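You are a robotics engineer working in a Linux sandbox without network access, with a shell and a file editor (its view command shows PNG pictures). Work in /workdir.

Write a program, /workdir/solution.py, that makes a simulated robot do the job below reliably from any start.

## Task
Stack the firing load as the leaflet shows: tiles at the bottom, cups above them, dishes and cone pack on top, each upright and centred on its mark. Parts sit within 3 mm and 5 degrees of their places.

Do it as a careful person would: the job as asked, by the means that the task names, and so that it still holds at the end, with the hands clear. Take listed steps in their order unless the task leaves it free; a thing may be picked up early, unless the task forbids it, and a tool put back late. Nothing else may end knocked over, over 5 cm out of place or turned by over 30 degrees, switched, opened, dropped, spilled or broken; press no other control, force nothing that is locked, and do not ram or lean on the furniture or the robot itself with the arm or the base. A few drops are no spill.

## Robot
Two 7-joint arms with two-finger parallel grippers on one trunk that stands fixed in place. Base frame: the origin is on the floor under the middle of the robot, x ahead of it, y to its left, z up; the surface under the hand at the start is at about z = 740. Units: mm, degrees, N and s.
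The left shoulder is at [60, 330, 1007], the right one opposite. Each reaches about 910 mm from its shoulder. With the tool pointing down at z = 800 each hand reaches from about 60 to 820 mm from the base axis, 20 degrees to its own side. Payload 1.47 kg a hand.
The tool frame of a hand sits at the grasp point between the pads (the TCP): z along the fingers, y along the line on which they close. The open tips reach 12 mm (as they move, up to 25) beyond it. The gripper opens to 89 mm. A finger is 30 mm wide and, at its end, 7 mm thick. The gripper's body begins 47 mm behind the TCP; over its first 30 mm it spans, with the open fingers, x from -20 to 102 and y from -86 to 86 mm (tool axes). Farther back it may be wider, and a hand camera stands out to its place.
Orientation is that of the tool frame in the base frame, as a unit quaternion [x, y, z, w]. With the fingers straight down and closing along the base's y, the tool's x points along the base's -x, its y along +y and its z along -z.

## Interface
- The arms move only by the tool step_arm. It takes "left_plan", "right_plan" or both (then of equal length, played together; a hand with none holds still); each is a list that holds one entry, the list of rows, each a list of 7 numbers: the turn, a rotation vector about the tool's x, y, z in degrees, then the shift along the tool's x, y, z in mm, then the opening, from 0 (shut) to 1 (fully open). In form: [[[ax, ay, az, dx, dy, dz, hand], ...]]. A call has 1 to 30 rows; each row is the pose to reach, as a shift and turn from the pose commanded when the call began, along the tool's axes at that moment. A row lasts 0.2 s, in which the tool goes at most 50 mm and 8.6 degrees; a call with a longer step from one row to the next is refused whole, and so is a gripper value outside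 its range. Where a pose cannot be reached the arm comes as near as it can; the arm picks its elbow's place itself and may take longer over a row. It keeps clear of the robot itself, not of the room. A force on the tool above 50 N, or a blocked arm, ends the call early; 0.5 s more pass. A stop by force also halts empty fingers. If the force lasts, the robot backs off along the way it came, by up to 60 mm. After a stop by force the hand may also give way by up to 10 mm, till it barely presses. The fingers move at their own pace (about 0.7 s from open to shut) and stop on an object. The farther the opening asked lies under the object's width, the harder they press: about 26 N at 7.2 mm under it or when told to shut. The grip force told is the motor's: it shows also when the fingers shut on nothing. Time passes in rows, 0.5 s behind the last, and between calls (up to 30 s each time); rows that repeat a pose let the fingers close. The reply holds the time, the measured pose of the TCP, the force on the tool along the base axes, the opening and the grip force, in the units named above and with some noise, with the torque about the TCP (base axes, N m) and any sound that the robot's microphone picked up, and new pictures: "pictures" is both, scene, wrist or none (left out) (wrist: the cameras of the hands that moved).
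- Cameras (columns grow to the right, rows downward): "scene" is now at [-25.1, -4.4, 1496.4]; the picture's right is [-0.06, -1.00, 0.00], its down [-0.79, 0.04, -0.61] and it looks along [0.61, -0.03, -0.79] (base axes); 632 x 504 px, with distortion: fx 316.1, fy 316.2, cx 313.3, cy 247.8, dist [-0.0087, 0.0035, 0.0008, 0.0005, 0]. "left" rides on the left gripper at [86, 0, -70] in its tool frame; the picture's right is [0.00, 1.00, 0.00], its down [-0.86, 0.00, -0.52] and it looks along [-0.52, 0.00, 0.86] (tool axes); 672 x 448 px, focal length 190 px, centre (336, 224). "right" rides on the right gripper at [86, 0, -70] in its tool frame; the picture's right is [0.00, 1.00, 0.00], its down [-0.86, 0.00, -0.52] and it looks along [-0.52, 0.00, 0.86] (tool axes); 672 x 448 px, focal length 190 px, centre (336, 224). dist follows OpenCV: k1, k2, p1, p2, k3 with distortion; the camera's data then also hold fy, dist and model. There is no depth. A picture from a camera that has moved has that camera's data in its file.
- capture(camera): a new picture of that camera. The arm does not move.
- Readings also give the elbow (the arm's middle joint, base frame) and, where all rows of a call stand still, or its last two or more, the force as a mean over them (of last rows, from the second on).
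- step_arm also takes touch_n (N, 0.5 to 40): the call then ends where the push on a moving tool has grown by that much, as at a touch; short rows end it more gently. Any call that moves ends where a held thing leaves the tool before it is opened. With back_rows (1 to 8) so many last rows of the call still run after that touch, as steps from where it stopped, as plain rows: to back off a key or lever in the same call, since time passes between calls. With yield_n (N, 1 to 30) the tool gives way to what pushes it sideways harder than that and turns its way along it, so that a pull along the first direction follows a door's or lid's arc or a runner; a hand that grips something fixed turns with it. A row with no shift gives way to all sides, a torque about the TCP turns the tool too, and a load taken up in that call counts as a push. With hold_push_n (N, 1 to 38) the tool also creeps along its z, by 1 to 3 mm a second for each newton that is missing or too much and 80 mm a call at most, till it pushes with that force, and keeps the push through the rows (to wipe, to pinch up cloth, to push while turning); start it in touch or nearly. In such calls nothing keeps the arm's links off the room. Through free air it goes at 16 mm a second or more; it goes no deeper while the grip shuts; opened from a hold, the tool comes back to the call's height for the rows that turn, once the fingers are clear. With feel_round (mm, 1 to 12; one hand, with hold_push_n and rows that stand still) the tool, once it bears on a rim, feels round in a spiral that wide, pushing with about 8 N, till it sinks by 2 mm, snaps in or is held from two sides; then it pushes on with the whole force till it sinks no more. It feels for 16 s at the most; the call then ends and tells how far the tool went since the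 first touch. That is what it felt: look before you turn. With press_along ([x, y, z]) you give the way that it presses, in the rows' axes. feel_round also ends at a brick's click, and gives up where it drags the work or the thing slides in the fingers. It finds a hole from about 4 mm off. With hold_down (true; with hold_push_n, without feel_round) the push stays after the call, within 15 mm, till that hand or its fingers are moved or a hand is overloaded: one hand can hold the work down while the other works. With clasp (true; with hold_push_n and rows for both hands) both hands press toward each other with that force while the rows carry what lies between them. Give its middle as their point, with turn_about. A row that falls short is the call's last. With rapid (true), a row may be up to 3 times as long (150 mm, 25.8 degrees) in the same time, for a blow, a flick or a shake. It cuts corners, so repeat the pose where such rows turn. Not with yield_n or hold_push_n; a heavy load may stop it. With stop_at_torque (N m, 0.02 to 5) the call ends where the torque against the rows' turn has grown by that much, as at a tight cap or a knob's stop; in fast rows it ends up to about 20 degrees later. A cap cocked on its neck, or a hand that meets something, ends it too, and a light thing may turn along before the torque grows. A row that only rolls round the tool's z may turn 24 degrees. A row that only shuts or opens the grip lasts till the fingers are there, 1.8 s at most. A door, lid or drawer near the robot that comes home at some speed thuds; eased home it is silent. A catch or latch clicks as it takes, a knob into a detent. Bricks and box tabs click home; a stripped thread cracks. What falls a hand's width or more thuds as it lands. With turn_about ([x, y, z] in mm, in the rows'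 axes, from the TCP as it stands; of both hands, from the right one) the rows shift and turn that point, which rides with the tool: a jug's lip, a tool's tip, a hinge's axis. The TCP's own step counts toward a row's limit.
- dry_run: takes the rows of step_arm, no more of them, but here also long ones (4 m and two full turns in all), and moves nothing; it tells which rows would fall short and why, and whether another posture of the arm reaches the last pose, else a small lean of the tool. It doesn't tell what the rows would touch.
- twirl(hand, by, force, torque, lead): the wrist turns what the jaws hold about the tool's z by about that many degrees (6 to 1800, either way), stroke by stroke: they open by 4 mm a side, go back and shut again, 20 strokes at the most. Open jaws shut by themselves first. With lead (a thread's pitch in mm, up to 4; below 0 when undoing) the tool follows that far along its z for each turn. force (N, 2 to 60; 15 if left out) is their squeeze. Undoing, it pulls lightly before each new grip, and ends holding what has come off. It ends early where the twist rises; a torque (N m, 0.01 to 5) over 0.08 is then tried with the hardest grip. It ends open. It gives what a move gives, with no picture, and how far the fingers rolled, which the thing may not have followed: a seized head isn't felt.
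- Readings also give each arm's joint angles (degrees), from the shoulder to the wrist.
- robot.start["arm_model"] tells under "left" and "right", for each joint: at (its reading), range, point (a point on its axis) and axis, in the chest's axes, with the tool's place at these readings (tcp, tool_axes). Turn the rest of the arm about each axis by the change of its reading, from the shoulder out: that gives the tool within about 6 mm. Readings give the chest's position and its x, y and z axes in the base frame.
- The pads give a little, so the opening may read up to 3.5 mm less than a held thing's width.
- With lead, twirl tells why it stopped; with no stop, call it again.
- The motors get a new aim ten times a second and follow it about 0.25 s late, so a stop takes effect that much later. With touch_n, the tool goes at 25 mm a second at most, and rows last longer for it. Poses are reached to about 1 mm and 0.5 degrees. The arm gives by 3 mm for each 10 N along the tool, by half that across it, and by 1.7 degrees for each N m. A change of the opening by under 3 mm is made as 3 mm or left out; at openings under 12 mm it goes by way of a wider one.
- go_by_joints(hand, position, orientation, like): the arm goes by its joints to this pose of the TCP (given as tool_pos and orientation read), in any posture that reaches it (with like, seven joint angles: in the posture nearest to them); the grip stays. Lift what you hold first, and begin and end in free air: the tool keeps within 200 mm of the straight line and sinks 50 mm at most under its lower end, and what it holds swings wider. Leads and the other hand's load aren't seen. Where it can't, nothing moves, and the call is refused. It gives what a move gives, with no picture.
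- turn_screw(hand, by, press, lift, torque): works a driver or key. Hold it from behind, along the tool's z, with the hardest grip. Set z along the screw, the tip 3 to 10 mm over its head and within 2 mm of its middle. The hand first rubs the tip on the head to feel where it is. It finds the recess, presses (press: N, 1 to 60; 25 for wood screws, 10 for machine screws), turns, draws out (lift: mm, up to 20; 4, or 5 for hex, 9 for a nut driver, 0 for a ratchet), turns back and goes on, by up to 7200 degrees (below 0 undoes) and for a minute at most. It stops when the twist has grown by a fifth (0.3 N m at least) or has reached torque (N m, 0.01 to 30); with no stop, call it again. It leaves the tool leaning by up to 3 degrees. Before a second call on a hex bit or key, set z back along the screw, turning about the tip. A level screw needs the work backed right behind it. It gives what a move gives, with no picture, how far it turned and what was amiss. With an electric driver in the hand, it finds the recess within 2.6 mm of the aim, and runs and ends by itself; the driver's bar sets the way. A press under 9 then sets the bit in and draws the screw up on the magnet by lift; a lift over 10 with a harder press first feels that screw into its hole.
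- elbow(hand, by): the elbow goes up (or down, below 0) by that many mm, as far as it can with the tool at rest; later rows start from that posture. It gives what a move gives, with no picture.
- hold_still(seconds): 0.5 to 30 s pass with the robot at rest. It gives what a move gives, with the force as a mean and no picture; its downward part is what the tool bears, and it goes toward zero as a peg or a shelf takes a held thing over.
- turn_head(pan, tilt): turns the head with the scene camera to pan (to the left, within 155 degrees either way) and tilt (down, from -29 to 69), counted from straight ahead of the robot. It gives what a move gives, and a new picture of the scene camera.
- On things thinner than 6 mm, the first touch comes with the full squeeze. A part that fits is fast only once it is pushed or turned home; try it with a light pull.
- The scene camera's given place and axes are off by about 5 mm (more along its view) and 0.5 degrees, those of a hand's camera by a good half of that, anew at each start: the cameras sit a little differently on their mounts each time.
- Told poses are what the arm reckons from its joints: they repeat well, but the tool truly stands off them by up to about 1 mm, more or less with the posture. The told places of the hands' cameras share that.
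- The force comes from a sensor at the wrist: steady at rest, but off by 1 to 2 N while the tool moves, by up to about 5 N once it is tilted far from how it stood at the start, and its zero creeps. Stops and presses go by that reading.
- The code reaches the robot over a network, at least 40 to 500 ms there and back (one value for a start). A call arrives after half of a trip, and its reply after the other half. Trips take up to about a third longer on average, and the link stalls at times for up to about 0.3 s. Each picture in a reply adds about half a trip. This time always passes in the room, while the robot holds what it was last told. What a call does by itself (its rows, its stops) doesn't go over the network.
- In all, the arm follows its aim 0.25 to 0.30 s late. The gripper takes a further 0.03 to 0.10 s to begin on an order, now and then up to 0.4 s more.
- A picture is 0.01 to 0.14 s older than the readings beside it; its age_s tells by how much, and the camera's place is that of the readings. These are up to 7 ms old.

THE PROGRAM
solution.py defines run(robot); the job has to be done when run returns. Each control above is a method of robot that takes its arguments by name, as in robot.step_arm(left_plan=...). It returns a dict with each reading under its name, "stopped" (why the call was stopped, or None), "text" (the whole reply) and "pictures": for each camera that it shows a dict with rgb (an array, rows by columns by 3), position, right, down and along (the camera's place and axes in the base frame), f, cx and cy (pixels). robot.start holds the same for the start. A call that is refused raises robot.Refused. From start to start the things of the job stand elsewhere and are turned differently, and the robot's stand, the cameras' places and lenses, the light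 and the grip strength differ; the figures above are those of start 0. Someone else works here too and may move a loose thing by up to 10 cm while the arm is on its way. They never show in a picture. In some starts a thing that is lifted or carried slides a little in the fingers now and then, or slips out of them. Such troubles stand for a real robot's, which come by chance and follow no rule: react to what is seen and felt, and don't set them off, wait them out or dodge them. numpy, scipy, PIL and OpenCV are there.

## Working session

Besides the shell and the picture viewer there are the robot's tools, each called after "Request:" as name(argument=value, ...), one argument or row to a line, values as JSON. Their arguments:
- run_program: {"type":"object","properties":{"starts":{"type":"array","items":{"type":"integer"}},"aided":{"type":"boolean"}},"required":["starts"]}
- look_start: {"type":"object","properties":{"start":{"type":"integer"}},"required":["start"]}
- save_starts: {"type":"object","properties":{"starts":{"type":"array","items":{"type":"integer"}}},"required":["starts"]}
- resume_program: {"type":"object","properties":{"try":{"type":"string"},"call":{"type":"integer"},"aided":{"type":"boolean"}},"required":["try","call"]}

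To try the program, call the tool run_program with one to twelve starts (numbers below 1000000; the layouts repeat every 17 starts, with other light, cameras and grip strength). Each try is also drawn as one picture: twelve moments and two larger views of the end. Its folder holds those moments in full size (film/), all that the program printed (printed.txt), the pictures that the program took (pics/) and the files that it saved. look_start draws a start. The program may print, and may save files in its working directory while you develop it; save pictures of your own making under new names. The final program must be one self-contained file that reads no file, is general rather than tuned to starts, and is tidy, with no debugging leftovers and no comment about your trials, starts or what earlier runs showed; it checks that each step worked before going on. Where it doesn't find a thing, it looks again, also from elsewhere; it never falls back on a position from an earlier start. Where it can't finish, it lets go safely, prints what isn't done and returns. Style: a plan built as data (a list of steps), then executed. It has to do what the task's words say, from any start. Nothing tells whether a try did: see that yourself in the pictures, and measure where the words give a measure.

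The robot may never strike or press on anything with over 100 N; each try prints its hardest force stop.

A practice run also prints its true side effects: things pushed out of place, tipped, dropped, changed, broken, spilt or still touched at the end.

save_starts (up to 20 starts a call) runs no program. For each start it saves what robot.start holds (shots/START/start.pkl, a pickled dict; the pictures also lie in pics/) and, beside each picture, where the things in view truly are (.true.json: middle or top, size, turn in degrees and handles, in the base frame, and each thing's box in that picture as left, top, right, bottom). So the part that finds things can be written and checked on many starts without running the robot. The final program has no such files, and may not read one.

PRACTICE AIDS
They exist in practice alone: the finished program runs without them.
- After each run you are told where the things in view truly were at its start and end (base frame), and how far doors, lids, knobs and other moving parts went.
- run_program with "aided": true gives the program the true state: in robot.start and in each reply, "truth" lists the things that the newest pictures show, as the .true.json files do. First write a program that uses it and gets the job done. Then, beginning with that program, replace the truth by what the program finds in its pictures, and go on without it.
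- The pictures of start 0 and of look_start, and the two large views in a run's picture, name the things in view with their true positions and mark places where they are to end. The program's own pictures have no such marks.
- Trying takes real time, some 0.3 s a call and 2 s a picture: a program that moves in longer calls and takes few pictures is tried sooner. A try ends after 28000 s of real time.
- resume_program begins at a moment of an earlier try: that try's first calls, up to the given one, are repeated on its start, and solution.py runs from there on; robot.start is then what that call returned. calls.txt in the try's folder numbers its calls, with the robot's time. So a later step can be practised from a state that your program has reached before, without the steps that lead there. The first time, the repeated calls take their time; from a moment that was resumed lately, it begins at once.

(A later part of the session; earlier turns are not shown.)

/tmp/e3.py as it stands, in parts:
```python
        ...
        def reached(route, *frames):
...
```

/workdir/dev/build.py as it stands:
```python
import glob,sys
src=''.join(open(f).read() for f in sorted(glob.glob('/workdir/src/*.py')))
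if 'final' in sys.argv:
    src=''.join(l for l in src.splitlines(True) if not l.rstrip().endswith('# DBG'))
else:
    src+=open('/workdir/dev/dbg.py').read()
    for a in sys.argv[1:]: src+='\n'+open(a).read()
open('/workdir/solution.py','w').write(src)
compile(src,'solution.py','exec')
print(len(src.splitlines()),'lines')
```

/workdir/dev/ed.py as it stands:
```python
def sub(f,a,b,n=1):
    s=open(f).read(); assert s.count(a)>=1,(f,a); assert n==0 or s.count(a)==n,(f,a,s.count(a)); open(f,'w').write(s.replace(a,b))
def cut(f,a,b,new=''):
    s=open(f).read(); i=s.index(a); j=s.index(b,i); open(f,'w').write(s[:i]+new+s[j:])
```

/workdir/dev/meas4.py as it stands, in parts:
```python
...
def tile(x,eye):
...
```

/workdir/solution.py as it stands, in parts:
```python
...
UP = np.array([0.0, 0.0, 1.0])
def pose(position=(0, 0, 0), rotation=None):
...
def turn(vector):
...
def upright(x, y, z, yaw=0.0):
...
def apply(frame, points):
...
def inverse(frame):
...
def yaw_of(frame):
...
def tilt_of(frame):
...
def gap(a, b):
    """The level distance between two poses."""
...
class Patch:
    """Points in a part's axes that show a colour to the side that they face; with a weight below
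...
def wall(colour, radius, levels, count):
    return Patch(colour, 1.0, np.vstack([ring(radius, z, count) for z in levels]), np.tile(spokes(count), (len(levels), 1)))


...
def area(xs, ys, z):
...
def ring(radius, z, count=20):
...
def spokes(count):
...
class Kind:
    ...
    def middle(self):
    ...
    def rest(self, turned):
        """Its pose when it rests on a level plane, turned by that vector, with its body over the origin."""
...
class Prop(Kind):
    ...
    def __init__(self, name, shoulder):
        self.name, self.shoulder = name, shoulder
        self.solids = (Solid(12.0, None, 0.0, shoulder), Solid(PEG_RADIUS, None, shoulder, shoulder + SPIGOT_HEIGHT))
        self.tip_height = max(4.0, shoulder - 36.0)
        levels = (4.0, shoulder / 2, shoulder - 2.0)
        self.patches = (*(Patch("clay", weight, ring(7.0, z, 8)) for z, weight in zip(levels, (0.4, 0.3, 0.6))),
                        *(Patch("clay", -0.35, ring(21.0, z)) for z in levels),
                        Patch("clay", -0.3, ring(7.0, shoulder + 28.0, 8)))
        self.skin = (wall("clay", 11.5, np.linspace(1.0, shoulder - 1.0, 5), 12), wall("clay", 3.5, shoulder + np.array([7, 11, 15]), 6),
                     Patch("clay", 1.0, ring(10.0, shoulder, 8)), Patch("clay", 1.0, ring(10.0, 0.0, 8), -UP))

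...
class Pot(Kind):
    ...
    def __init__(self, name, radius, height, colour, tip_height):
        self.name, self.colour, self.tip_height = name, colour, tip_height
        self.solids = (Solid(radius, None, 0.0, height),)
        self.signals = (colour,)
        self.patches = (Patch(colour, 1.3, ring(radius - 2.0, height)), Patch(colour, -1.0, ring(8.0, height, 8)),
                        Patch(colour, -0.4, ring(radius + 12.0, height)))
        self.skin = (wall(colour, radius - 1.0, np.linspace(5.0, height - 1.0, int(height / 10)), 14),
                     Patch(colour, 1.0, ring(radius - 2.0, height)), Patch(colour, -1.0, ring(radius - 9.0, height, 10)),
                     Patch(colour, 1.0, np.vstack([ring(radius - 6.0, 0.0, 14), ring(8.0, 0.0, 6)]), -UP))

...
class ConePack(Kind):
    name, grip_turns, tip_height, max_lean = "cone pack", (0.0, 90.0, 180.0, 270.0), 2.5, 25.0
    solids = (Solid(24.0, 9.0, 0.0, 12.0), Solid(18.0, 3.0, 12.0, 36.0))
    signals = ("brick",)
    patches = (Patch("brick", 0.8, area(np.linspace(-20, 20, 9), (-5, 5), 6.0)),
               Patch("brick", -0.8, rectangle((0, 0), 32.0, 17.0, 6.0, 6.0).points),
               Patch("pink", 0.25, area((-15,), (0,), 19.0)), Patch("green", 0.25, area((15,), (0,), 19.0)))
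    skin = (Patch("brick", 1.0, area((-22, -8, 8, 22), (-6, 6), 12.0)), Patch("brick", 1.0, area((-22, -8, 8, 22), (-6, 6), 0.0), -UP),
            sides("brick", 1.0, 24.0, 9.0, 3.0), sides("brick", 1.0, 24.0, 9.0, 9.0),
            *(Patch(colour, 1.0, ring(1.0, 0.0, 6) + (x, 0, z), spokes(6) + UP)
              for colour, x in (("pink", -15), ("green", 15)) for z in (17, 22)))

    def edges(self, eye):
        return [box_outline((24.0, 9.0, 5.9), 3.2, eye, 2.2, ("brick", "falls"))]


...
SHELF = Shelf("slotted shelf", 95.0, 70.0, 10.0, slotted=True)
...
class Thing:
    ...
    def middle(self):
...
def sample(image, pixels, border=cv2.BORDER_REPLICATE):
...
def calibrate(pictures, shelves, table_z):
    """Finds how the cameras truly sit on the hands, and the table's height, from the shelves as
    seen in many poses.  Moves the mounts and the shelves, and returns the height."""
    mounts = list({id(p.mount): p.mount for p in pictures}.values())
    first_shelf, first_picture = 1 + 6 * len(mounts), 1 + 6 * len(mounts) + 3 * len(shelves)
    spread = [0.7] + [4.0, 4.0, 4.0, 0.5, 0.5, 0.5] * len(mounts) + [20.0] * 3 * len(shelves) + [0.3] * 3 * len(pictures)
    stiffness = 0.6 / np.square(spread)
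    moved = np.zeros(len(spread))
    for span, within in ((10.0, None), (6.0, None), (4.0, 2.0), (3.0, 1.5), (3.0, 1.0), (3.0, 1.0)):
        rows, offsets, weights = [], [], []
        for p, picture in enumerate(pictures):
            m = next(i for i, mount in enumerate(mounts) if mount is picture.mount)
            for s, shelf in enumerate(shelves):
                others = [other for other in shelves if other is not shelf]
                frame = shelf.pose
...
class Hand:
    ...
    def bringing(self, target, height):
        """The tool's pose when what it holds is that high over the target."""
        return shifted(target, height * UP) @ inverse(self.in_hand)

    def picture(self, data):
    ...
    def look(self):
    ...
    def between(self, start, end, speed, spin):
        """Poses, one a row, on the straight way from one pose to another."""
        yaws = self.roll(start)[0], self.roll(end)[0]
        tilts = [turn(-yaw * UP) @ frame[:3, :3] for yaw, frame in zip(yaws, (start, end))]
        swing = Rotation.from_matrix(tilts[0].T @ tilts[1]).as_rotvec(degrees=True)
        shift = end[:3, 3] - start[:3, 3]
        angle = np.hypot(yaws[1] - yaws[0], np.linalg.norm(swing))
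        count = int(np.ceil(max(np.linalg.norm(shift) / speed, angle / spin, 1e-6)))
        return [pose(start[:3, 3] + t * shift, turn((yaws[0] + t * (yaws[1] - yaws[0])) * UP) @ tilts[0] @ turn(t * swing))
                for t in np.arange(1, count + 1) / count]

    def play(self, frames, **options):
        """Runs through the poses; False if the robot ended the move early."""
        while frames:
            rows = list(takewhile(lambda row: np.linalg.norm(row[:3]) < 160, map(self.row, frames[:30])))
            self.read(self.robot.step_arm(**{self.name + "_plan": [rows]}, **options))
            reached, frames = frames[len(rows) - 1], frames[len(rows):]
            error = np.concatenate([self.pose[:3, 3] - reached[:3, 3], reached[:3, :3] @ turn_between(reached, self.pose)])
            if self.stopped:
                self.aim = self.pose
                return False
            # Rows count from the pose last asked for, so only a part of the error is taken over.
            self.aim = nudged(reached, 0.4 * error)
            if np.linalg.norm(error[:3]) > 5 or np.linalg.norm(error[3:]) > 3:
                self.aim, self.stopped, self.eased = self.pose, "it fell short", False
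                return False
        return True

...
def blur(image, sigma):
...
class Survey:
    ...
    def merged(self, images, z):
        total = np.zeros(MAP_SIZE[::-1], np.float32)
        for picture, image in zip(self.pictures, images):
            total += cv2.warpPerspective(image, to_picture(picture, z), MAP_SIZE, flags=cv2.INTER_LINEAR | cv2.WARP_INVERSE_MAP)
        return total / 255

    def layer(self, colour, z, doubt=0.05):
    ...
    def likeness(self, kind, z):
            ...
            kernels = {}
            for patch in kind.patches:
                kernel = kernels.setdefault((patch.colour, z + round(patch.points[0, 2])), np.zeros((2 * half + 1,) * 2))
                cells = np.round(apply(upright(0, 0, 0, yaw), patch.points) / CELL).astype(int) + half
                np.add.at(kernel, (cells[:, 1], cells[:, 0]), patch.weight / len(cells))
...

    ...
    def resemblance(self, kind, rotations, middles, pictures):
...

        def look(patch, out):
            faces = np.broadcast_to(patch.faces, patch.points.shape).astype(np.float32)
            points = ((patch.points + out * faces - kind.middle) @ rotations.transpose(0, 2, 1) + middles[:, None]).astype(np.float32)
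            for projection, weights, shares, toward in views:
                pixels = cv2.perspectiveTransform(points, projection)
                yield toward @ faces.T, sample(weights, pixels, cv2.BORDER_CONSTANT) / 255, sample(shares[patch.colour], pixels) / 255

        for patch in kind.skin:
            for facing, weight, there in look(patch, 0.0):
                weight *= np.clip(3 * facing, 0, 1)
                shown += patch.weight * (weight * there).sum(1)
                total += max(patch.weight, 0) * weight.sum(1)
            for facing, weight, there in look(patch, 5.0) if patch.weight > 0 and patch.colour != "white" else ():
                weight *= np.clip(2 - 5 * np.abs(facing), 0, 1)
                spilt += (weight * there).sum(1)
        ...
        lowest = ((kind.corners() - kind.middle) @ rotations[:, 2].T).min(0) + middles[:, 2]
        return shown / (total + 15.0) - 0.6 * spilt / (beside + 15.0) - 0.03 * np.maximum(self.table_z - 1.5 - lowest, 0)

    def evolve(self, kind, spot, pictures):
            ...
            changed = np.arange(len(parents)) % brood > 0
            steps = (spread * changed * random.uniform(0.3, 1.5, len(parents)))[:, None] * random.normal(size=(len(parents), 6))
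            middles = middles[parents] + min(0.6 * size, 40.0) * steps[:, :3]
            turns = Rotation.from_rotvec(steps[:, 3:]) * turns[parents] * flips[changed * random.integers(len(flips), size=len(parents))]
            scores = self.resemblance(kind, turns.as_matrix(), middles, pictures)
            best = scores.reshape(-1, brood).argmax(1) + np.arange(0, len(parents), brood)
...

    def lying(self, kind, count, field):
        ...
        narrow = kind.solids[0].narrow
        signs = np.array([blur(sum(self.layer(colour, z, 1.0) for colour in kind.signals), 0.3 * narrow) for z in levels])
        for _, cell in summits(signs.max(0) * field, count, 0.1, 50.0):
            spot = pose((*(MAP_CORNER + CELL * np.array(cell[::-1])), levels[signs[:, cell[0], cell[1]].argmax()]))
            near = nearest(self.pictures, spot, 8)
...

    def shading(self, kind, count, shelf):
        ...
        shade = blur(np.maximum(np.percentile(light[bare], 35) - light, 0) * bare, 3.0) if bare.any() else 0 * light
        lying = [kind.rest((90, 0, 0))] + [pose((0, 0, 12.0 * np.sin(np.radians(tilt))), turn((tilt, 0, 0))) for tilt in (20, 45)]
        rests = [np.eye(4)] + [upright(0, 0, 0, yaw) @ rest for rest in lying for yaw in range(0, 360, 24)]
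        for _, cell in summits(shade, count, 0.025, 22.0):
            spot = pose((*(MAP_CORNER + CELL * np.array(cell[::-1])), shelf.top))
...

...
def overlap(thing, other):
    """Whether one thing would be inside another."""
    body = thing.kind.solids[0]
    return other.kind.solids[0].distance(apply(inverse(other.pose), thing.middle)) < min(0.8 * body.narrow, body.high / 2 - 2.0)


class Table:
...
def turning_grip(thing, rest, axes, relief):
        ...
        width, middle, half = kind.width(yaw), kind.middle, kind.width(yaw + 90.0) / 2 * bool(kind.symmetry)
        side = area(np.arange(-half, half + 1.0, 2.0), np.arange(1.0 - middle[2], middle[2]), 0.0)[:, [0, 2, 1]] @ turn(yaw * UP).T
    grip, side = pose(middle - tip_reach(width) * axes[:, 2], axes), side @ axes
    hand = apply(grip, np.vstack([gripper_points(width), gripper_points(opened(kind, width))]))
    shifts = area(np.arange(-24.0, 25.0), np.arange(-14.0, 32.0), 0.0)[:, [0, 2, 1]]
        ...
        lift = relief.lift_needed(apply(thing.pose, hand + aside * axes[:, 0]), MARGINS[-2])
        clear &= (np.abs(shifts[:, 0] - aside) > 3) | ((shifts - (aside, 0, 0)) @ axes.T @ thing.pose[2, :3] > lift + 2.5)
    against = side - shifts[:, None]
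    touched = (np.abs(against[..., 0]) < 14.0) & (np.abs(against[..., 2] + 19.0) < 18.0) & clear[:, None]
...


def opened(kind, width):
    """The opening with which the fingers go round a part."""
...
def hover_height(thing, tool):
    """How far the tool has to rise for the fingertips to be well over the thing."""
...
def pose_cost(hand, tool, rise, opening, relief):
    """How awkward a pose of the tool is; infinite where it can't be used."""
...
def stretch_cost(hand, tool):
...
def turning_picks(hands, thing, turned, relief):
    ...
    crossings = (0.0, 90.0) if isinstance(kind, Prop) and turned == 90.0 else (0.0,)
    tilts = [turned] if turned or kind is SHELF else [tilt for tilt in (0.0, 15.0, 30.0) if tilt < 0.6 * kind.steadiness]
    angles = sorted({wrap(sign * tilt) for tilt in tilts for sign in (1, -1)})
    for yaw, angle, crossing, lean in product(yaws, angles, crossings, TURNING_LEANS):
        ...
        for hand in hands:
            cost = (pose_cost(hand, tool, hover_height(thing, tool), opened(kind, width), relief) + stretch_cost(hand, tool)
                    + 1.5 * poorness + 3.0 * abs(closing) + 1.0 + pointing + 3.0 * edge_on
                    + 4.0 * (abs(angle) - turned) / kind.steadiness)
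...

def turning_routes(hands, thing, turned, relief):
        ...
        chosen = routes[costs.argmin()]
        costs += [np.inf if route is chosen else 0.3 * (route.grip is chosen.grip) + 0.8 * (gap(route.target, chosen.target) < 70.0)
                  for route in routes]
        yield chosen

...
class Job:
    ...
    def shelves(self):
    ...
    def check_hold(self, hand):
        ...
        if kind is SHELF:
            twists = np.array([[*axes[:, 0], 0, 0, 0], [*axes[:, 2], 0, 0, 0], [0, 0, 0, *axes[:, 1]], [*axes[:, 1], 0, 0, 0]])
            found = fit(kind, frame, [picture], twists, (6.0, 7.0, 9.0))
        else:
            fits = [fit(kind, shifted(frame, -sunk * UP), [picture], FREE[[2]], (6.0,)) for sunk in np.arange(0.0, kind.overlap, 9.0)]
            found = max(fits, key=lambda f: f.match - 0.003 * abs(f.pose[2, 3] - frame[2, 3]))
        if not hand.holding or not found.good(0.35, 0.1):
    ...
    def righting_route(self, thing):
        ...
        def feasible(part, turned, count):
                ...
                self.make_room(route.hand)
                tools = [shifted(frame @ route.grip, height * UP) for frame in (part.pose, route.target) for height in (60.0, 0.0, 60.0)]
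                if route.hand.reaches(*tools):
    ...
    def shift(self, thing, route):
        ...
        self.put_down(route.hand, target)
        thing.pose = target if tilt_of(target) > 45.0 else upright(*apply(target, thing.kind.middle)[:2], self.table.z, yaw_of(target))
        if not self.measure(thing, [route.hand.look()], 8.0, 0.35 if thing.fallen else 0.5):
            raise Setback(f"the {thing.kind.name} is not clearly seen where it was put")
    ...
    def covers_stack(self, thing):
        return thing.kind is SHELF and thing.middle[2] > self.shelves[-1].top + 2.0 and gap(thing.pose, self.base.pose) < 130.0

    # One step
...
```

```bash
cd /workdir; python3 - <<'E'
import sys; sys.path.insert(0,'dev')
from ed import *
P,F,H,N,L,J=['src/%s.py'%n for n in('10_parts','20_fit','30_hand','40_find','50_plan','60_job')]
sub(P,'''    return Patch(colour, 1.0, np.vstack([ring(radius, z, count) for z in levels]), np.tile(spokes(count), (len(levels), 1)))
''','''    points = np.vstack([ring(radius, z, count) for z in levels])
    return Patch(colour, 1.0, points, np.tile(spokes(count), (len(levels), 1)))
''')
sub(P,'''12), wall("clay", 3.5, shoulder''','''12),
                     wall("clay", 3.5, shoulder''')
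sub(P,'''Patch(colour, 1.0, ring(radius - 2.0, height)), Patch(colour, -1.0, ring(radius - 9.0''','''Patch(colour, 1.0, ring(radius - 2.0, height)),
                     Patch(colour, -1.0, ring(radius - 9.0''')
sub(P,'''12.0)), Patch("brick", 1.0, area((-22''','''12.0)),
            Patch("brick", 1.0, area((-22''')
sub(F,'''    spread = [0.7] + [4.0, 4.0, 4.0, 0.5, 0.5, 0.5] * len(mounts) + [20.0] * 3 * len(shelves) + [0.3] * 3 * len(pictures)
''','''    spread = ([0.7] + [4.0, 4.0, 4.0, 0.5, 0.5, 0.5] * len(mounts)
              + [20.0] * 3 * len(shelves) + [0.3] * 3 * len(pictures))
''')
sub(H,'''        return [pose(start[:3, 3] + t * shift, turn((yaws[0] + t * (yaws[1] - yaws[0])) * UP) @ tilts[0] @ turn(t * swing))
''','''        return [pose(start[:3, 3] + t * shift, turn(np.interp(t, (0, 1), yaws) * UP) @ tilts[0] @ turn(t * swing))
''')
sub(H,'''            error = np.concatenate([self.pose[:3, 3] - reached[:3, 3], reached''','''            error = np.concatenate([self.pose[:3, 3] - reached[:3, 3],
                                    reached''')
sub(N,'''MAP_SIZE, flags=cv2.INTER_LINEAR |''','''MAP_SIZE,
                                         flags=cv2.INTER_LINEAR |''')
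sub(N,'''                kernel = kernels.setdefault((patch.colour, z + round(patch.points[0, 2])), np.zeros((2 * half + 1,) * 2))
''','''                key = patch.colour, z + round(patch.points[0, 2])
                kernel = kernels.setdefault(key, np.zeros((2 * half + 1,) * 2))
''')
sub(N,'''            points = ((patch.points + out * faces - kind.middle) @ rotations.transpose(0, 2, 1) + middles[:, None]).astype(np.float32)
''','''            local = patch.points + out * faces - kind.middle
            points = (local @ rotations.transpose(0, 2, 1) + middles[:, None]).astype(np.float32)
''')
sub(N,'''                yield toward @ faces.T, sample(weights, pixels, cv2.BORDER_CONSTANT) / 255, sample(shares[patch.colour], pixels) / 255
''','''                yield (toward @ faces.T, sample(weights, pixels, cv2.BORDER_CONSTANT) / 255,
                       sample(shares[patch.colour], pixels) / 255)
''')
sub(N,'''            for facing, weight, there in look(patch, 0.0):
                weight *= np.clip(3 * facing, 0, 1)''','''            for frontal, weight, there in look(patch, 0.0):
                weight *= np.clip(3 * frontal, 0, 1)''')
sub(N,'''            for facing, weight, there in look(patch, 5.0) if patch.weight > 0 and patch.colour != "white" else ():
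                weight *= np.clip(2 - 5 * np.abs(facing), 0, 1)''','''            for frontal, weight, there in look(patch, 5.0) if patch.weight > 0 and patch.colour != "white" else ():
                weight *= np.clip(2 - 5 * np.abs(frontal), 0, 1)''')
sub(N,'''        return shown / (total + 15.0) - 0.6 * spilt / (beside + 15.0) - 0.03 * np.maximum(self.table_z - 1.5 - lowest, 0)
''','''        sunk = np.maximum(self.table_z - 1.5 - lowest, 0)
        return shown / (total + 15.0) - 0.6 * spilt / (beside + 15.0) - 0.03 * sunk
''')
sub(N,'''            steps = (spread * changed * random.uniform(0.3, 1.5, len(parents)))[:, None] * random.normal(size=(len(parents), 6))
''','''            lengths = spread * changed * random.uniform(0.3, 1.5, len(parents))
            steps = lengths[:, None] * random.normal(size=(len(parents), 6))
''')
sub(N,'''            turns = Rotation.from_rotvec(steps[:, 3:]) * turns[parents] * flips[changed * random.integers(len(flips), size=len(parents))]
''','''            flipped = flips[changed * random.integers(len(flips), size=len(parents))]
            turns = Rotation.from_rotvec(steps[:, 3:]) * turns[parents] * flipped
''')
sub(N,'''        signs = np.array([blur(sum(self.layer(colour, z, 1.0) for colour in kind.signals), 0.3 * narrow) for z in levels])
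''','''        signs = np.array([blur(sum(self.layer(colour, z, 1.0) for colour in kind.signals), 0.3 * narrow)
                          for z in levels])
''')
sub(N,'''        lying = [kind.rest((90, 0, 0))] + [pose((0, 0, 12.0 * np.sin(np.radians(tilt))), turn((tilt, 0, 0))) for tilt in (20, 45)]
''','''        lying = [kind.rest((90, 0, 0))]
        lying += [pose((0, 0, 12.0 * np.sin(np.radians(tilt))), turn((tilt, 0, 0))) for tilt in (20, 45)]
''')
sub(N,'''    body = thing.kind.solids[0]
    return other.kind.solids[0].distance(apply(inverse(other.pose), thing.middle)) < min(0.8 * body.narrow, body.high / 2 - 2.0)
''','''    body = thing.kind.solids[0]
    distance = other.kind.solids[0].distance(apply(inverse(other.pose), thing.middle))
    return distance < min(0.8 * body.narrow, body.high / 2 - 2.0)
''')
sub(L,'''        side = area(np.arange(-half, half + 1.0, 2.0), np.arange(1.0 - middle[2], middle[2]), 0.0)[:, [0, 2, 1]] @ turn(yaw * UP).T
''','''        side = area(np.arange(-half, half + 1.0, 2.0), np.arange(1.0 - middle[2], middle[2]), 0.0)
        side = side[:, [0, 2, 1]] @ turn(yaw * UP).T
''')
sub(L,'''        clear &= (np.abs(shifts[:, 0] - aside) > 3) | ((shifts - (aside, 0, 0)) @ axes.T @ thing.pose[2, :3] > lift + 2.5)
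''','''        rises = (shifts - (aside, 0, 0)) @ axes.T @ thing.pose[2, :3]
        clear &= (np.abs(shifts[:, 0] - aside) > 3) | (rises > lift + 2.5)
''')
sub(L,'''    tilts = [turned] if turned or kind is SHELF else [tilt for tilt in (0.0, 15.0, 30.0) if tilt < 0.6 * kind.steadiness]
''','''    steady = [tilt for tilt in (0.0, 15.0, 30.0) if tilt < 0.6 * kind.steadiness]
    tilts = [turned] if turned or kind is SHELF else steady
''')
sub(L,'''            cost = (pose_cost(hand, tool, hover_height(thing, tool), opened(kind, width), relief) + stretch_cost(hand, tool)
                    + 1.5 * poorness + 3.0''','''            cost = (pose_cost(hand, tool, hover_height(thing, tool), opened(kind, width), relief)
                    + stretch_cost(hand, tool) + 1.5 * poorness + 3.0''')
sub(L,'''        costs += [np.inf if route is chosen else 0.3 * (route.grip is chosen.grip) + 0.8 * (gap(route.target, chosen.target) < 70.0)
                  for route in routes]
''','''        costs[costs.argmin()] = np.inf
        costs += [0.3 * (route.grip is chosen.grip) + 0.8 * (gap(route.target, chosen.target) < 70.0)
                  for route in routes]
''')
sub(J,'''[0, 0, 0, *axes[:, 1]], [*axes[:, 1], 0, 0, 0]])''','''[0, 0, 0, *axes[:, 1]],
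                               [*axes[:, 1], 0, 0, 0]])''')
sub(J,'''FREE[[2]], (6.0,)) for sunk in''','''FREE[[2]], (6.0,))
                    for sunk in''')
sub(J,'''height * UP) for frame in (part.pose, route.target) for height''','''height * UP)
                         for frame in (part.pose, route.target) for height''')
sub(J,'''        thing.pose = target if tilt_of(target) > 45.0 else upright(*apply(target, thing.kind.middle)[:2], self.table.z, yaw_of(target))
''','''        x, y, _ = apply(target, thing.kind.middle)
        thing.pose = target if tilt_of(target) > 45.0 else upright(x, y, self.table.z, yaw_of(target))
''')
sub(J,'''        return thing.kind is SHELF and thing.middle[2] > self.shelves[-1].top + 2.0 and gap(thing.pose, self.base.pose) < 130.0
''','''        over = thing.middle[2] > self.shelves[-1].top + 2.0 and gap(thing.pose, self.base.pose) < 130.0
        return thing.kind is SHELF and over
''')
E
python3 dev/build.py final;  awk 'length>120{print FNR": "$0}' solution.py; grep -n -B3 "^# -----" solution.py | grep -v "^--$" | head -60; grep -n -i "dbg\|note(\|snap\|tag_\|trial\|start [0-9]" solution.py; export OMP_NUM_THREADS=1; python3 dev/dry.py 4 13 11| cut -c1-250;  python3 dev/shelffind.py 0 | head -2
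```

```text
2204 lines
19-    """Something did not go as it should; the step is begun anew after a fresh look."""
20-
21-
22:# ------------------------------------------------------------------------------------------
23-# Poses: 4 x 4 matrices
24:# ------------------------------------------------------------------------------------------
85-    return float(np.linalg.norm(a[:2, 3] - b[:2, 3]))
86-
87-
88:# ------------------------------------------------------------------------------------------
89-# The parts of the kit.  A part's origin is the middle of its underside.
90:# ------------------------------------------------------------------------------------------
504-        return z > self.kind.height and self.kind.solids[0].distance(np.array([x, y, 0.0])) < 8.0
505-
506-
507:# ------------------------------------------------------------------------------------------
508-# Pictures, and fitting a part's outlines to them
509:# ------------------------------------------------------------------------------------------
783-    return table_z
784-
785-
786:# ------------------------------------------------------------------------------------------
787-# The hands
788:# ------------------------------------------------------------------------------------------
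989-            self.held_width = self.opening
990-
991-
992:# ------------------------------------------------------------------------------------------
993-# Finding the parts on the table
994:# ------------------------------------------------------------------------------------------
1359-        return [t for t in self.things if t not in things]
1360-
1361-
1362:# ------------------------------------------------------------------------------------------
1363-# Choosing grips and ways that are in reach and clear of everything
1364:# ------------------------------------------------------------------------------------------
1652-    return np.stack(np.meshgrid(*axes, (solid.low, solid.high)), -1).reshape(-1, 3)
1653-
1654-
1655:# ------------------------------------------------------------------------------------------
1656-# The job
1657:# ------------------------------------------------------------------------------------------
SHIFT slotted shelf 0 [ 684. -183.  745.] to 0 [540. -60. 740.] right 1.0 [(-11, 0), (-45, 0)]
4 5s l0.1/0/h66 l0.1/0/h66 l0.2/0/h64 l0.5/0/h95 l0.5/0/h71 l1.2/0/h79 l0.1/0/h95 l0.1/0/h82 l0.0/0/h150 l0.3/0/h151 l0.1/0/h113 l0.9/0/h149 l0.7/0/h159 l0.1/0/h146 l0.8/8/h134
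SHIFT slotted shelf 0 [ 799. -336.  746.] to 0 [ 480. -160.  741.] right 3.2 [(-178, -14), (90, -14)]
SHIFT cone pack 0 [551. 181. 747.] to 0 [540. 180. 741.] left 2.9 [(55, 0), (0, 0)]
13 7s l0.3/0/h95 r0.1/0/h32 l3.4/24/h97 r0.4/0/h62 l0.4/0/h77 l1.4/0/h97 r0.7/8/h82 r0.1/0/h82 l0.7/8/h153 r0.8/8/h150 l1.6/8/h111 r0.7/0/h150 r2.7/14/h147 r0.7/8/h148 r0.1/0/h134
SHIFT cone pack 0 [433. -41. 746.] to 0 [420. -60. 740.] right 2.8 [(-91, -8), (135, -8)]
11 6s l0.3/0/h52 l0.3/0/h67 l1.2/8/h237 l0.1/0/h64 r0.4/0/h55 r0.8/0/h80 l0.1/0/h82 r0.1/0/h82 l1.2/8/h221 l0.1/0/h150 l0.1/0/h112 l1.1/0/h149 l1.4/0/h146 l0.7/8/h134 r0.1/0/h134
runs/032_start140 51 22 8s 0.67+0.84/1 0.64+0.29/28 0.64+0.84/1 0.75+0.34/121 0.64+0.84/1
runs/032_start140 91 22 9s 0.72+0.94/0 0.68+0.38/118 0.65+0.91/0 0.78+0.32/119 0.68+0.91/0Traceback (most recent call last):
  File "/workdir/dev/shelffind.py", line 10, in <module>
    print(run,a,tr['tilt'],'%.0fs'%(time.process_time()-t0),*['%.2f+%.2f/%.0f'%o for o in out],flush=True)
    ~~~~~^^^^^^^^^^^^^^^^^^^^^^^^^^^^^^^^^^^^^^^^^^^^^^^^^^^^^^^^^^^^^^^^^^^^^^^^^^^^^^^^^^^^^^^^^^^^^^^^^
BrokenPipeError: [Errno 32] Broken pipe
Exception ignored on flushing sys.stdout:
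BrokenPipeError: [Errno 32] Broken pipe
```

```bash
cd /workdir; cp solution.py dev/last_solution.py; cp -r src dev/src_v8
```

```text
(no output)
```

Request:
run_program(
  starts=[400,401,402,403,404,405],
)

```text
start 400: the program ran to its end; ended at 913 s after 400 calls; force stops 0; side effects: none; picture: runs/033_start400/film.png
truly, at the start (base frame, mm): bottom kiln shelf middle [594.0, 67.0, 750.0], turned -174.0 degrees; unfired pink tile middle [420.0, -177.0, 744.0], turned 47.0 degrees; unfired pink tile middle [408.0, -265.0, 744.0], turned 43.0 degrees; short kiln prop middle [643.0, -107.0, 761.0], turned 106.0 degrees; short kiln prop middle [530.0, 203.0, 761.0], turned -147.0 degrees; short kiln prop middle [406.0, 171.0, 761.0], turned 32.0 degrees; slotted kiln shelf middle [651.0, 306.0, 745.0], turned 91.0 degrees; unfired teal cup middle [529.0, -152.0, 762.0], turned -120.0 degrees; unfired teal cup middle [545.0, -275.0, 762.0], turned -127.0 degrees; tall kiln prop middle [619.0, -53.0, 776.0], turned -10.0 degrees; tall kiln prop middle [472.0, -74.0, 776.0], turned -57.0 degrees; tall kiln prop middle [456.0, 118.0, 776.0], turned 76.0 degrees; slotted kiln shelf middle [679.0, -286.0, 745.0], turned 88.0 degrees; unfired yellow dish middle [407.0, -427.0, 750.0], turned 88.0 degrees; unfired yellow dish middle [497.0, -401.0, 750.0], turned 52.0 degrees; cone pack middle [391.0, -40.0, 758.0], turned 9.0 degrees
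truly, at the end (base frame, mm): bottom kiln shelf middle [594.0, 67.0, 750.0], turned -174.0 degrees; unfired pink tile middle [536.0, 61.0, 758.0], turned 95.0 degrees; short kiln prop middle [678.0, 21.0, 775.0], turned -142.0 degrees; short kiln prop middle [523.0, 5.0, 775.0], turned 36.0 degrees; slotted kiln shelf middle [594.0, 67.0, 851.0], turned -174.0 degrees; unfired teal cup middle [653.0, 73.0, 812.0], turned -115.0 degrees; unfired teal cup middle [536.0, 61.0, 812.0], turned -116.0 degrees; tall kiln prop middle [677.0, 20.0, 826.0], turned -4.0 degrees; tall kiln prop middle [522.0, 5.0, 826.0], turned -51.0 degrees; tall kiln prop middle [588.0, 120.0, 826.0], turned 82.0 degrees; slotted kiln shelf middle [594.0, 67.0, 785.0], turned -174.0 degrees; unfired yellow dish middle [652.0, 73.0, 866.0], turned 78.0 degrees; unfired yellow dish middle [534.0, 61.0, 866.0], turned 46.0 degrees; cone pack middle [598.0, 15.0, 874.0], turned -174.0 degrees; corner button middle [579.0, 522.0, 749.0], turned -90.0 degrees; corner button middle [639.0, 522.0, 749.0], turned -90.0 degrees
At the middle shelf on the short props: the right hand stopped on its way: stopped in row 7 (right hand): the held thing left the tool; the commanded pose is now the measured one.
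The firing load is stacked.

start 401: the program ran to its end; ended at 706 s after 359 calls; force stops 0; side effects: none; picture: runs/033_start401/film.png
truly, at the start (base frame, mm): bottom kiln shelf middle [578.0, 84.0, 750.0], turned -91.0 degrees; unfired pink tile middle [393.0, 19.0, 744.0], turned -55.0 degrees; unfired pink tile middle [377.0, -86.0, 744.0], turned 107.0 degrees; short kiln prop middle [428.0, 370.0, 761.0], turned 131.0 degrees; short kiln prop middle [465.0, 178.0, 761.0], turned -131.0 degrees; short kiln prop middle [350.0, 242.0, 761.0], turned 107.0 degrees; slotted kiln shelf middle [603.0, 289.0, 745.0], turned -180.0 degrees; unfired teal cup middle [454.0, -71.0, 762.0], turned 50.0 degrees; unfired teal cup middle [450.0, -183.0, 762.0], turned 103.0 degrees; tall kiln prop middle [371.0, 459.0, 776.0], turned 152.0 degrees; tall kiln prop middle [393.0, 306.0, 776.0], turned 39.0 degrees; tall kiln prop middle [398.0, 256.0, 776.0], turned 127.0 degrees; slotted kiln shelf middle [604.0, -195.0, 745.0], turned -90.0 degrees; unfired yellow dish middle [357.0, -234.0, 750.0], turned -18.0 degrees; unfired yellow dish middle [455.0, -323.0, 750.0], turned 144.0 degrees; cone pack middle [389.0, 183.0, 758.0], turned 31.0 degrees
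truly, at the end (base frame, mm): bottom kiln shelf middle [578.0, 84.0, 750.0], turned -91.0 degrees; unfired pink tile middle [577.0, 25.0, 758.0], turned -91.0 degrees; short kiln prop middle [525.0, 85.0, 775.0], turned 130.0 degrees; short kiln prop middle [631.0, 5.0, 775.0], turned -132.0 degrees; slotted kiln shelf middle [578.0, 84.0, 851.0], turned -92.0 degrees; unfired teal cup middle [576.0, 25.0, 812.0], turned 103.0 degrees; tall kiln prop middle [634.0, 161.0, 826.0], turned 135.0 degrees; tall kiln prop middle [524.0, 84.0, 826.0], turned 40.0 degrees; tall kiln prop middle [630.0, 5.0, 826.0], turned 141.0 degrees; slotted kiln shelf middle [578.0, 83.0, 785.0], turned -91.0 degrees; unfired yellow dish middle [580.0, 143.0, 866.0], turned -20.0 degrees; unfired yellow dish middle [577.0, 26.0, 866.0], turned 143.0 degrees; cone pack middle [631.0, 82.0, 874.0], turned -92.0 degrees; grooved post middle [431.0, -640.0, 804.0], turned -90.0 degrees; grooved post middle [493.0, -640.0, 804.0], turned 0.0 degrees; square rim middle [559.0, -505.0, 746.0], turned -87.0 degrees
The firing load is stacked.

start 402: the program ran to its end; ended at 743 s after 371 calls; force stops 0; side effects: none; picture: runs/033_start402/film.png
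truly, at the start (base frame, mm): bottom kiln shelf middle [598.0, 55.0, 750.0], turned -108.0 degrees; unfired pink tile middle [436.0, -145.0, 744.0], turned -141.0 degrees; unfired pink tile middle [429.0, -246.0, 744.0], turned -131.0 degrees; short kiln prop middle [407.0, 164.0, 761.0], turned -78.0 degrees; short kiln prop middle [602.0, 224.0, 761.0], turned 157.0 degrees; short kiln prop middle [447.0, 71.0, 761.0], turned -62.0 degrees; slotted kiln shelf middle [673.0, 350.0, 745.0], turned 164.0 degrees; unfired teal cup middle [644.0, -141.0, 762.0], turned -116.0 degrees; unfired teal cup middle [531.0, -151.0, 762.0], turned -90.0 degrees; tall kiln prop middle [499.0, 426.0, 776.0], turned 91.0 degrees; tall kiln prop middle [523.0, 332.0, 776.0], turned -168.0 degrees; tall kiln prop middle [394.0, 56.0, 776.0], turned -19.0 degrees; slotted kiln shelf middle [683.0, -319.0, 745.0], turned -36.0 degrees; unfired yellow dish middle [497.0, -392.0, 750.0], turned 151.0 degrees; unfired yellow dish middle [504.0, -238.0, 750.0], turned -89.0 degrees; cone pack middle [432.0, -41.0, 758.0], turned 90.0 degrees
truly, at the end (base frame, mm): bottom kiln shelf middle [598.0, 55.0, 750.0], turned -108.0 degrees; unfired pink tile middle [580.0, -1.0, 758.0], turned -108.0 degrees; short kiln prop middle [626.0, -36.0, 775.0], turned 124.0 degrees; short kiln prop middle [547.0, 72.0, 775.0], turned -50.0 degrees; slotted kiln shelf middle [598.0, 55.0, 851.0], turned -108.0 degrees; unfired teal cup middle [580.0, -1.0, 812.0], turned -103.0 degrees; tall kiln prop middle [546.0, 71.0, 826.0], turned 88.0 degrees; tall kiln prop middle [673.0, 113.0, 826.0], turned -170.0 degrees; tall kiln prop middle [625.0, -36.0, 826.0], turned -22.0 degrees; slotted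 kiln shelf middle [598.0, 55.0, 785.0], turned -108.0 degrees; unfired yellow dish middle [580.0, -1.0, 866.0], turned 163.0 degrees; unfired yellow dish middle [617.0, 111.0, 866.0], turned -78.0 degrees; cone pack middle [648.0, 38.0, 874.0], turned -108.0 degrees; grooved post middle [481.0, -690.0, 804.0], turned -90.0 degrees; corner button middle [579.0, 572.0, 749.0], turned -90.0 degrees; grooved post middle [543.0, -690.0, 804.0], turned 0.0 degrees
The firing load is stacked.

start 403: the program ran to its end; ended at 936 s after 398 calls; force stops 0; side effects: none; picture: runs/033_start403/film.png
truly, at the start (base frame, mm): bottom kiln shelf middle [612.0, 9.0, 750.0], turned -98.0 degrees; unfired pink tile middle [528.0, -306.0, 744.0], turned 5.0 degrees; unfired pink tile middle [440.0, -297.0, 744.0], turned -31.0 degrees; short kiln prop middle [416.0, 127.0, 761.0], turned 105.0 degrees; short kiln prop middle [427.0, 220.0, 761.0], turned -145.0 degrees; short kiln prop middle [537.0, 367.0, 761.0], turned -93.0 degrees; slotted kiln shelf middle [631.0, 252.0, 745.0], turned -8.0 degrees; unfired teal cup middle [609.0, -240.0, 762.0], turned -104.0 degrees; unfired teal cup middle [522.0, -172.0, 762.0], turned -119.0 degrees; tall kiln prop middle [410.0, 280.0, 776.0], turned 5.0 degrees; tall kiln prop middle [475.0, -77.0, 776.0], turned -172.0 degrees; tall kiln prop middle [452.0, -13.0, 776.0], turned -26.0 degrees; slotted kiln shelf middle [704.0, -401.0, 745.0], turned -85.0 degrees; unfired yellow dish middle [400.0, -465.0, 750.0], turned -108.0 degrees; unfired yellow dish middle [535.0, -443.0, 750.0], turned 19.0 degrees; cone pack middle [426.0, -187.0, 758.0], turned 154.0 degrees
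truly, at the end (base frame, mm): bottom kiln shelf middle [612.0, 9.0, 750.0], turned -98.0 degrees; unfired pink tile middle [603.0, -50.0, 758.0], turned -8.0 degrees; short kiln prop middle [654.0, -77.0, 775.0], turned 72.0 degrees; short kiln prop middle [559.0, 16.0, 775.0], turned -101.0 degrees; slotted kiln shelf middle [613.0, 8.0, 851.0], turned -98.0 degrees; unfired teal cup middle [604.0, -50.0, 812.0], turned -97.0 degrees; tall kiln prop middle [676.0, 78.0, 826.0], turned -4.0 degrees; tall kiln prop middle [654.0, -76.0, 826.0], turned -165.0 degrees; tall kiln prop middle [559.0, 16.0, 826.0], turned -19.0 degrees; slotted kiln shelf middle [612.0, 9.0, 785.0], turned -98.0 degrees; unfired yellow dish middle [605.0, -50.0, 866.0], turned -87.0 degrees; unfired yellow dish middle [621.0, 67.0, 866.0], turned 25.0 degrees; cone pack middle [665.0, 1.0, 874.0], turned -98.0 degrees; corner button middle [579.0, 522.0, 749.0], turned -90.0 degrees; corner button middle [639.0, 522.0, 749.0], turned -90.0 degrees; grooved post middle [481.0, -740.0, 804.0], turned -90.0 degrees
At the second short prop on its peg: the short prop has shifted in the fingers or left them.
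The firing load is stacked.

start 404: the program ran to its end; ended at 869 s after 403 calls; force stops 0; side effects: none; picture: runs/033_start404/film.png
truly, at the start (base frame, mm): bottom kiln shelf middle [659.0, -20.0, 750.0], turned -90.0 degrees; unfired pink tile middle [507.0, -27.0, 744.0], turned -77.0 degrees; unfired pink tile middle [541.0, -110.0, 744.0], turned 167.0 degrees; short kiln prop middle [430.0, 161.0, 761.0], turned -164.0 degrees; short kiln prop middle [530.0, 254.0, 761.0], turned -158.0 degrees; short kiln prop middle [443.0, 326.0, 761.0], turned -77.0 degrees; slotted kiln shelf middle [697.0, 275.0, 745.0], turned -84.0 degrees; unfired teal cup middle [651.0, -206.0, 762.0], turned -95.0 degrees; unfired teal cup middle [573.0, -214.0, 762.0], turned -95.0 degrees; tall kiln prop middle [546.0, 32.0, 776.0], turned 113.0 degrees; tall kiln prop middle [473.0, 241.0, 776.0], turned -10.0 degrees; tall kiln prop middle [692.0, 111.0, 776.0], turned 77.0 degrees; slotted kiln shelf middle [800.0, -336.0, 745.0], turned 2.0 degrees; unfired yellow dish middle [476.0, -318.0, 750.0], turned 165.0 degrees; unfired yellow dish middle [612.0, -312.0, 750.0], turned -79.0 degrees; cone pack middle [551.0, 181.0, 758.0], turned 55.0 degrees
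truly, at the end (base frame, mm): bottom kiln shelf middle [659.0, -20.0, 750.0], turned -90.0 degrees; unfired pink tile middle [659.0, 39.0, 758.0], turned -90.0 degrees; unfired pink tile middle [659.0, -79.0, 758.0], turned 179.0 degrees; short kiln prop middle [713.0, -98.0, 775.0], turned -164.0 degrees; short kiln prop middle [605.0, -20.0, 775.0], turned 157.0 degrees; slotted kiln shelf middle [659.0, -19.0, 785.0], turned -90.0 degrees; unfired teal cup middle [659.0, -79.0, 812.0], turned -95.0 degrees; tall kiln prop middle [713.0, -98.0, 826.0], turned 113.0 degrees; tall kiln prop middle [713.0, 59.0, 826.0], turned -11.0 degrees; tall kiln prop middle [604.0, -20.0, 826.0], turned 152.0 degrees; slotted kiln shelf middle [659.0, -19.0, 851.0], turned -90.0 degrees; unfired yellow dish middle [659.0, 40.0, 866.0], turned 180.0 degrees; unfired yellow dish middle [659.0, -78.0, 866.0], turned -79.0 degrees; cone pack middle [712.0, -20.0, 874.0], turned -90.0 degrees; corner button middle [629.0, 522.0, 749.0], turned -90.0 degrees; grooved post middle [531.0, -740.0, 804.0], turned -90.0 degrees
At the first cup on the middle shelf: the cup is not where it was.
The firing load is stacked.

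start 405: the program ran to its end; ended at 802 s after 390 calls; force stops 0; side effects: none; picture: runs/033_start405/film.png
truly, at the start (base frame, mm): bottom kiln shelf middle [655.0, 23.0, 750.0], turned 86.0 degrees; unfired pink tile middle [488.0, -100.0, 744.0], turned -75.0 degrees; unfired pink tile middle [559.0, -140.0, 744.0], turned -82.0 degrees; short kiln prop middle [495.0, 54.0, 761.0], turned 75.0 degrees; short kiln prop middle [787.0, 47.0, 761.0], turned 16.0 degrees; short kiln prop middle [456.0, 279.0, 761.0], turned -112.0 degrees; slotted kiln shelf middle [601.0, 286.0, 745.0], turned 8.0 degrees; unfired teal cup middle [659.0, -147.0, 762.0], turned -92.0 degrees; unfired teal cup middle [573.0, -211.0, 762.0], turned -175.0 degrees; tall kiln prop middle [747.0, 246.0, 776.0], turned 54.0 degrees; tall kiln prop middle [537.0, 118.0, 776.0], turned -163.0 degrees; tall kiln prop middle [436.0, 200.0, 776.0], turned 9.0 degrees; slotted kiln shelf middle [724.0, -300.0, 745.0], turned -87.0 degrees; unfired yellow dish middle [482.0, -309.0, 750.0], turned 22.0 degrees; unfired yellow dish middle [570.0, -318.0, 750.0], turned -72.0 degrees; cone pack middle [522.0, -3.0, 758.0], turned 30.0 degrees
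truly, at the end (base frame, mm): bottom kiln shelf middle [656.0, 23.0, 750.0], turned 86.0 degrees; unfired pink tile middle [651.0, -36.0, 758.0], turned -94.0 degrees; unfired pink tile middle [660.0, 81.0, 758.0], turned -94.0 degrees; short kiln prop middle [596.0, -51.0, 775.0], turned 71.0 degrees; short kiln prop middle [607.0, 104.0, 775.0], turned -146.0 degrees; slotted kiln shelf middle [655.0, 23.0, 785.0], turned 86.0 degrees; unfired teal cup middle [651.0, -37.0, 812.0], turned -81.0 degrees; tall kiln prop middle [710.0, 18.0, 826.0], turned 35.0 degrees; tall kiln prop middle [596.0, -51.0, 826.0], turned -168.0 degrees; tall kiln prop middle [608.0, 104.0, 826.0], turned 5.0 degrees; slotted kiln shelf middle [656.0, 23.0, 851.0], turned 86.0 degrees; unfired yellow dish middle [661.0, 82.0, 866.0], turned 48.0 degrees; unfired yellow dish middle [651.0, -36.0, 866.0], turned -61.0 degrees; cone pack middle [603.0, 27.0, 874.0], turned 86.0 degrees; grooved post middle [531.0, -690.0, 804.0], turned -90.0 degrees; grooved post middle [593.0, -690.0, 804.0], turned 0.0 degrees
At the first tile on the bottom shelf: the tile is not between the fingers.
The firing load is stacked.
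```

```bash
cd /workdir; ls; cmp solution.py dev/last_solution.py && echo same; wc -l solution.py; cat dev/final.py; ls runs | tail -5; ls runs/033
```

```text
dev
pics
runs
shots
solution.py
src
start0
same
2204 solution.py
"""true offsets of the stacked parts, against the base and against the shelf under them (aided runs)"""
import sys; sys.path.insert(0,'/workdir/dev')
from core import *
Z={TILE:[758],SHORT_PROP:[775],SHELF:[785,851],CUP:[812],TALL_PROP:[826],DISH:[866],CONES:[874]}
SP={TILE:RINGS,SHORT_PROP:PEGS,SHELF:[(0,0)],CUP:RINGS,TALL_PROP:PEGS,DISH:RINGS,CONES:[RECTANGLE]}
def judge(T):
    b=next(t for t in T if t['name'].startswith('bottom'))
    sh=sorted([t for t in T if 'shelf' in t['name'] and np.linalg.norm(np.subtract(t['centre'],b['centre'])[:2])<10],key=lambda t:t['centre'][2])
    out=[]
    for t in T:
        k=KINDS.get(t['name'])
        if k in (None,BASE): continue
        if min(abs(t['centre'][2]-z) for z in Z[k])>1.5: out.append((k,t['centre'][2],99,99,99)); continue
        under=[s for s in sh if s['centre'][2]<t['centre'][2]-1][-1]
        ds=[min(np.linalg.norm(apply(inverse(upright(*s['centre'],s['yaw'])),t['centre'])[:2]-p) for p in SP[k]) for s in (b,under)]
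        out.append((k,t['centre'][2],*ds,abs(wrap(t['yaw']-b['yaw'],k.symmetry)) if k.symmetry else 0))
    return out
if __name__=='__main__':
  import collections; A=collections.defaultdict(list)
  for run in sorted(r for p in sys.argv[1:] for r in glob.glob('runs/%s*'%p)):
    if not os.path.exists(run+'/log.pkl') or 'is stacked' not in open(run+'/printed.txt').read(): continue
    d=pickle.load(open(run+'/log.pkl','rb'))['log']; T=[]
    for e in d[::-1]:
        for t in e['truth'] or []:
            k=KINDS.get(t['name'])
            if k and sum(KINDS[o['name']] is k for o in T)<KIT[k] and not any(o['name']==t['name'] and np.linalg.norm(np.subtract(t['centre'],o['centre']))<8 for o in T): T.append(t)
    if not T: continue
    J=judge(T)
    for k,z,a,b,y in J: A[k.name+(str(int(z>800)) if k is SHELF else '')].append((a,b,y))
    w=max(J,key=lambda j:max(j[2:4])); print(run,len(J),'worst',w[0].name,np.round(w[1:],1),'yaw',max(j[4] for j in J))
  for k,v in A.items(): v=np.array(v); v=v[v[:,0]<50]; print('%-16s'%k,len(v),'rms',np.sqrt((v**2).mean(0)).round(2),'max',v.max(0).round(1))
033_start401
033_start402
033_start403
033_start404
033_start405ls: cannot access 'runs/033': No such file or directory
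```

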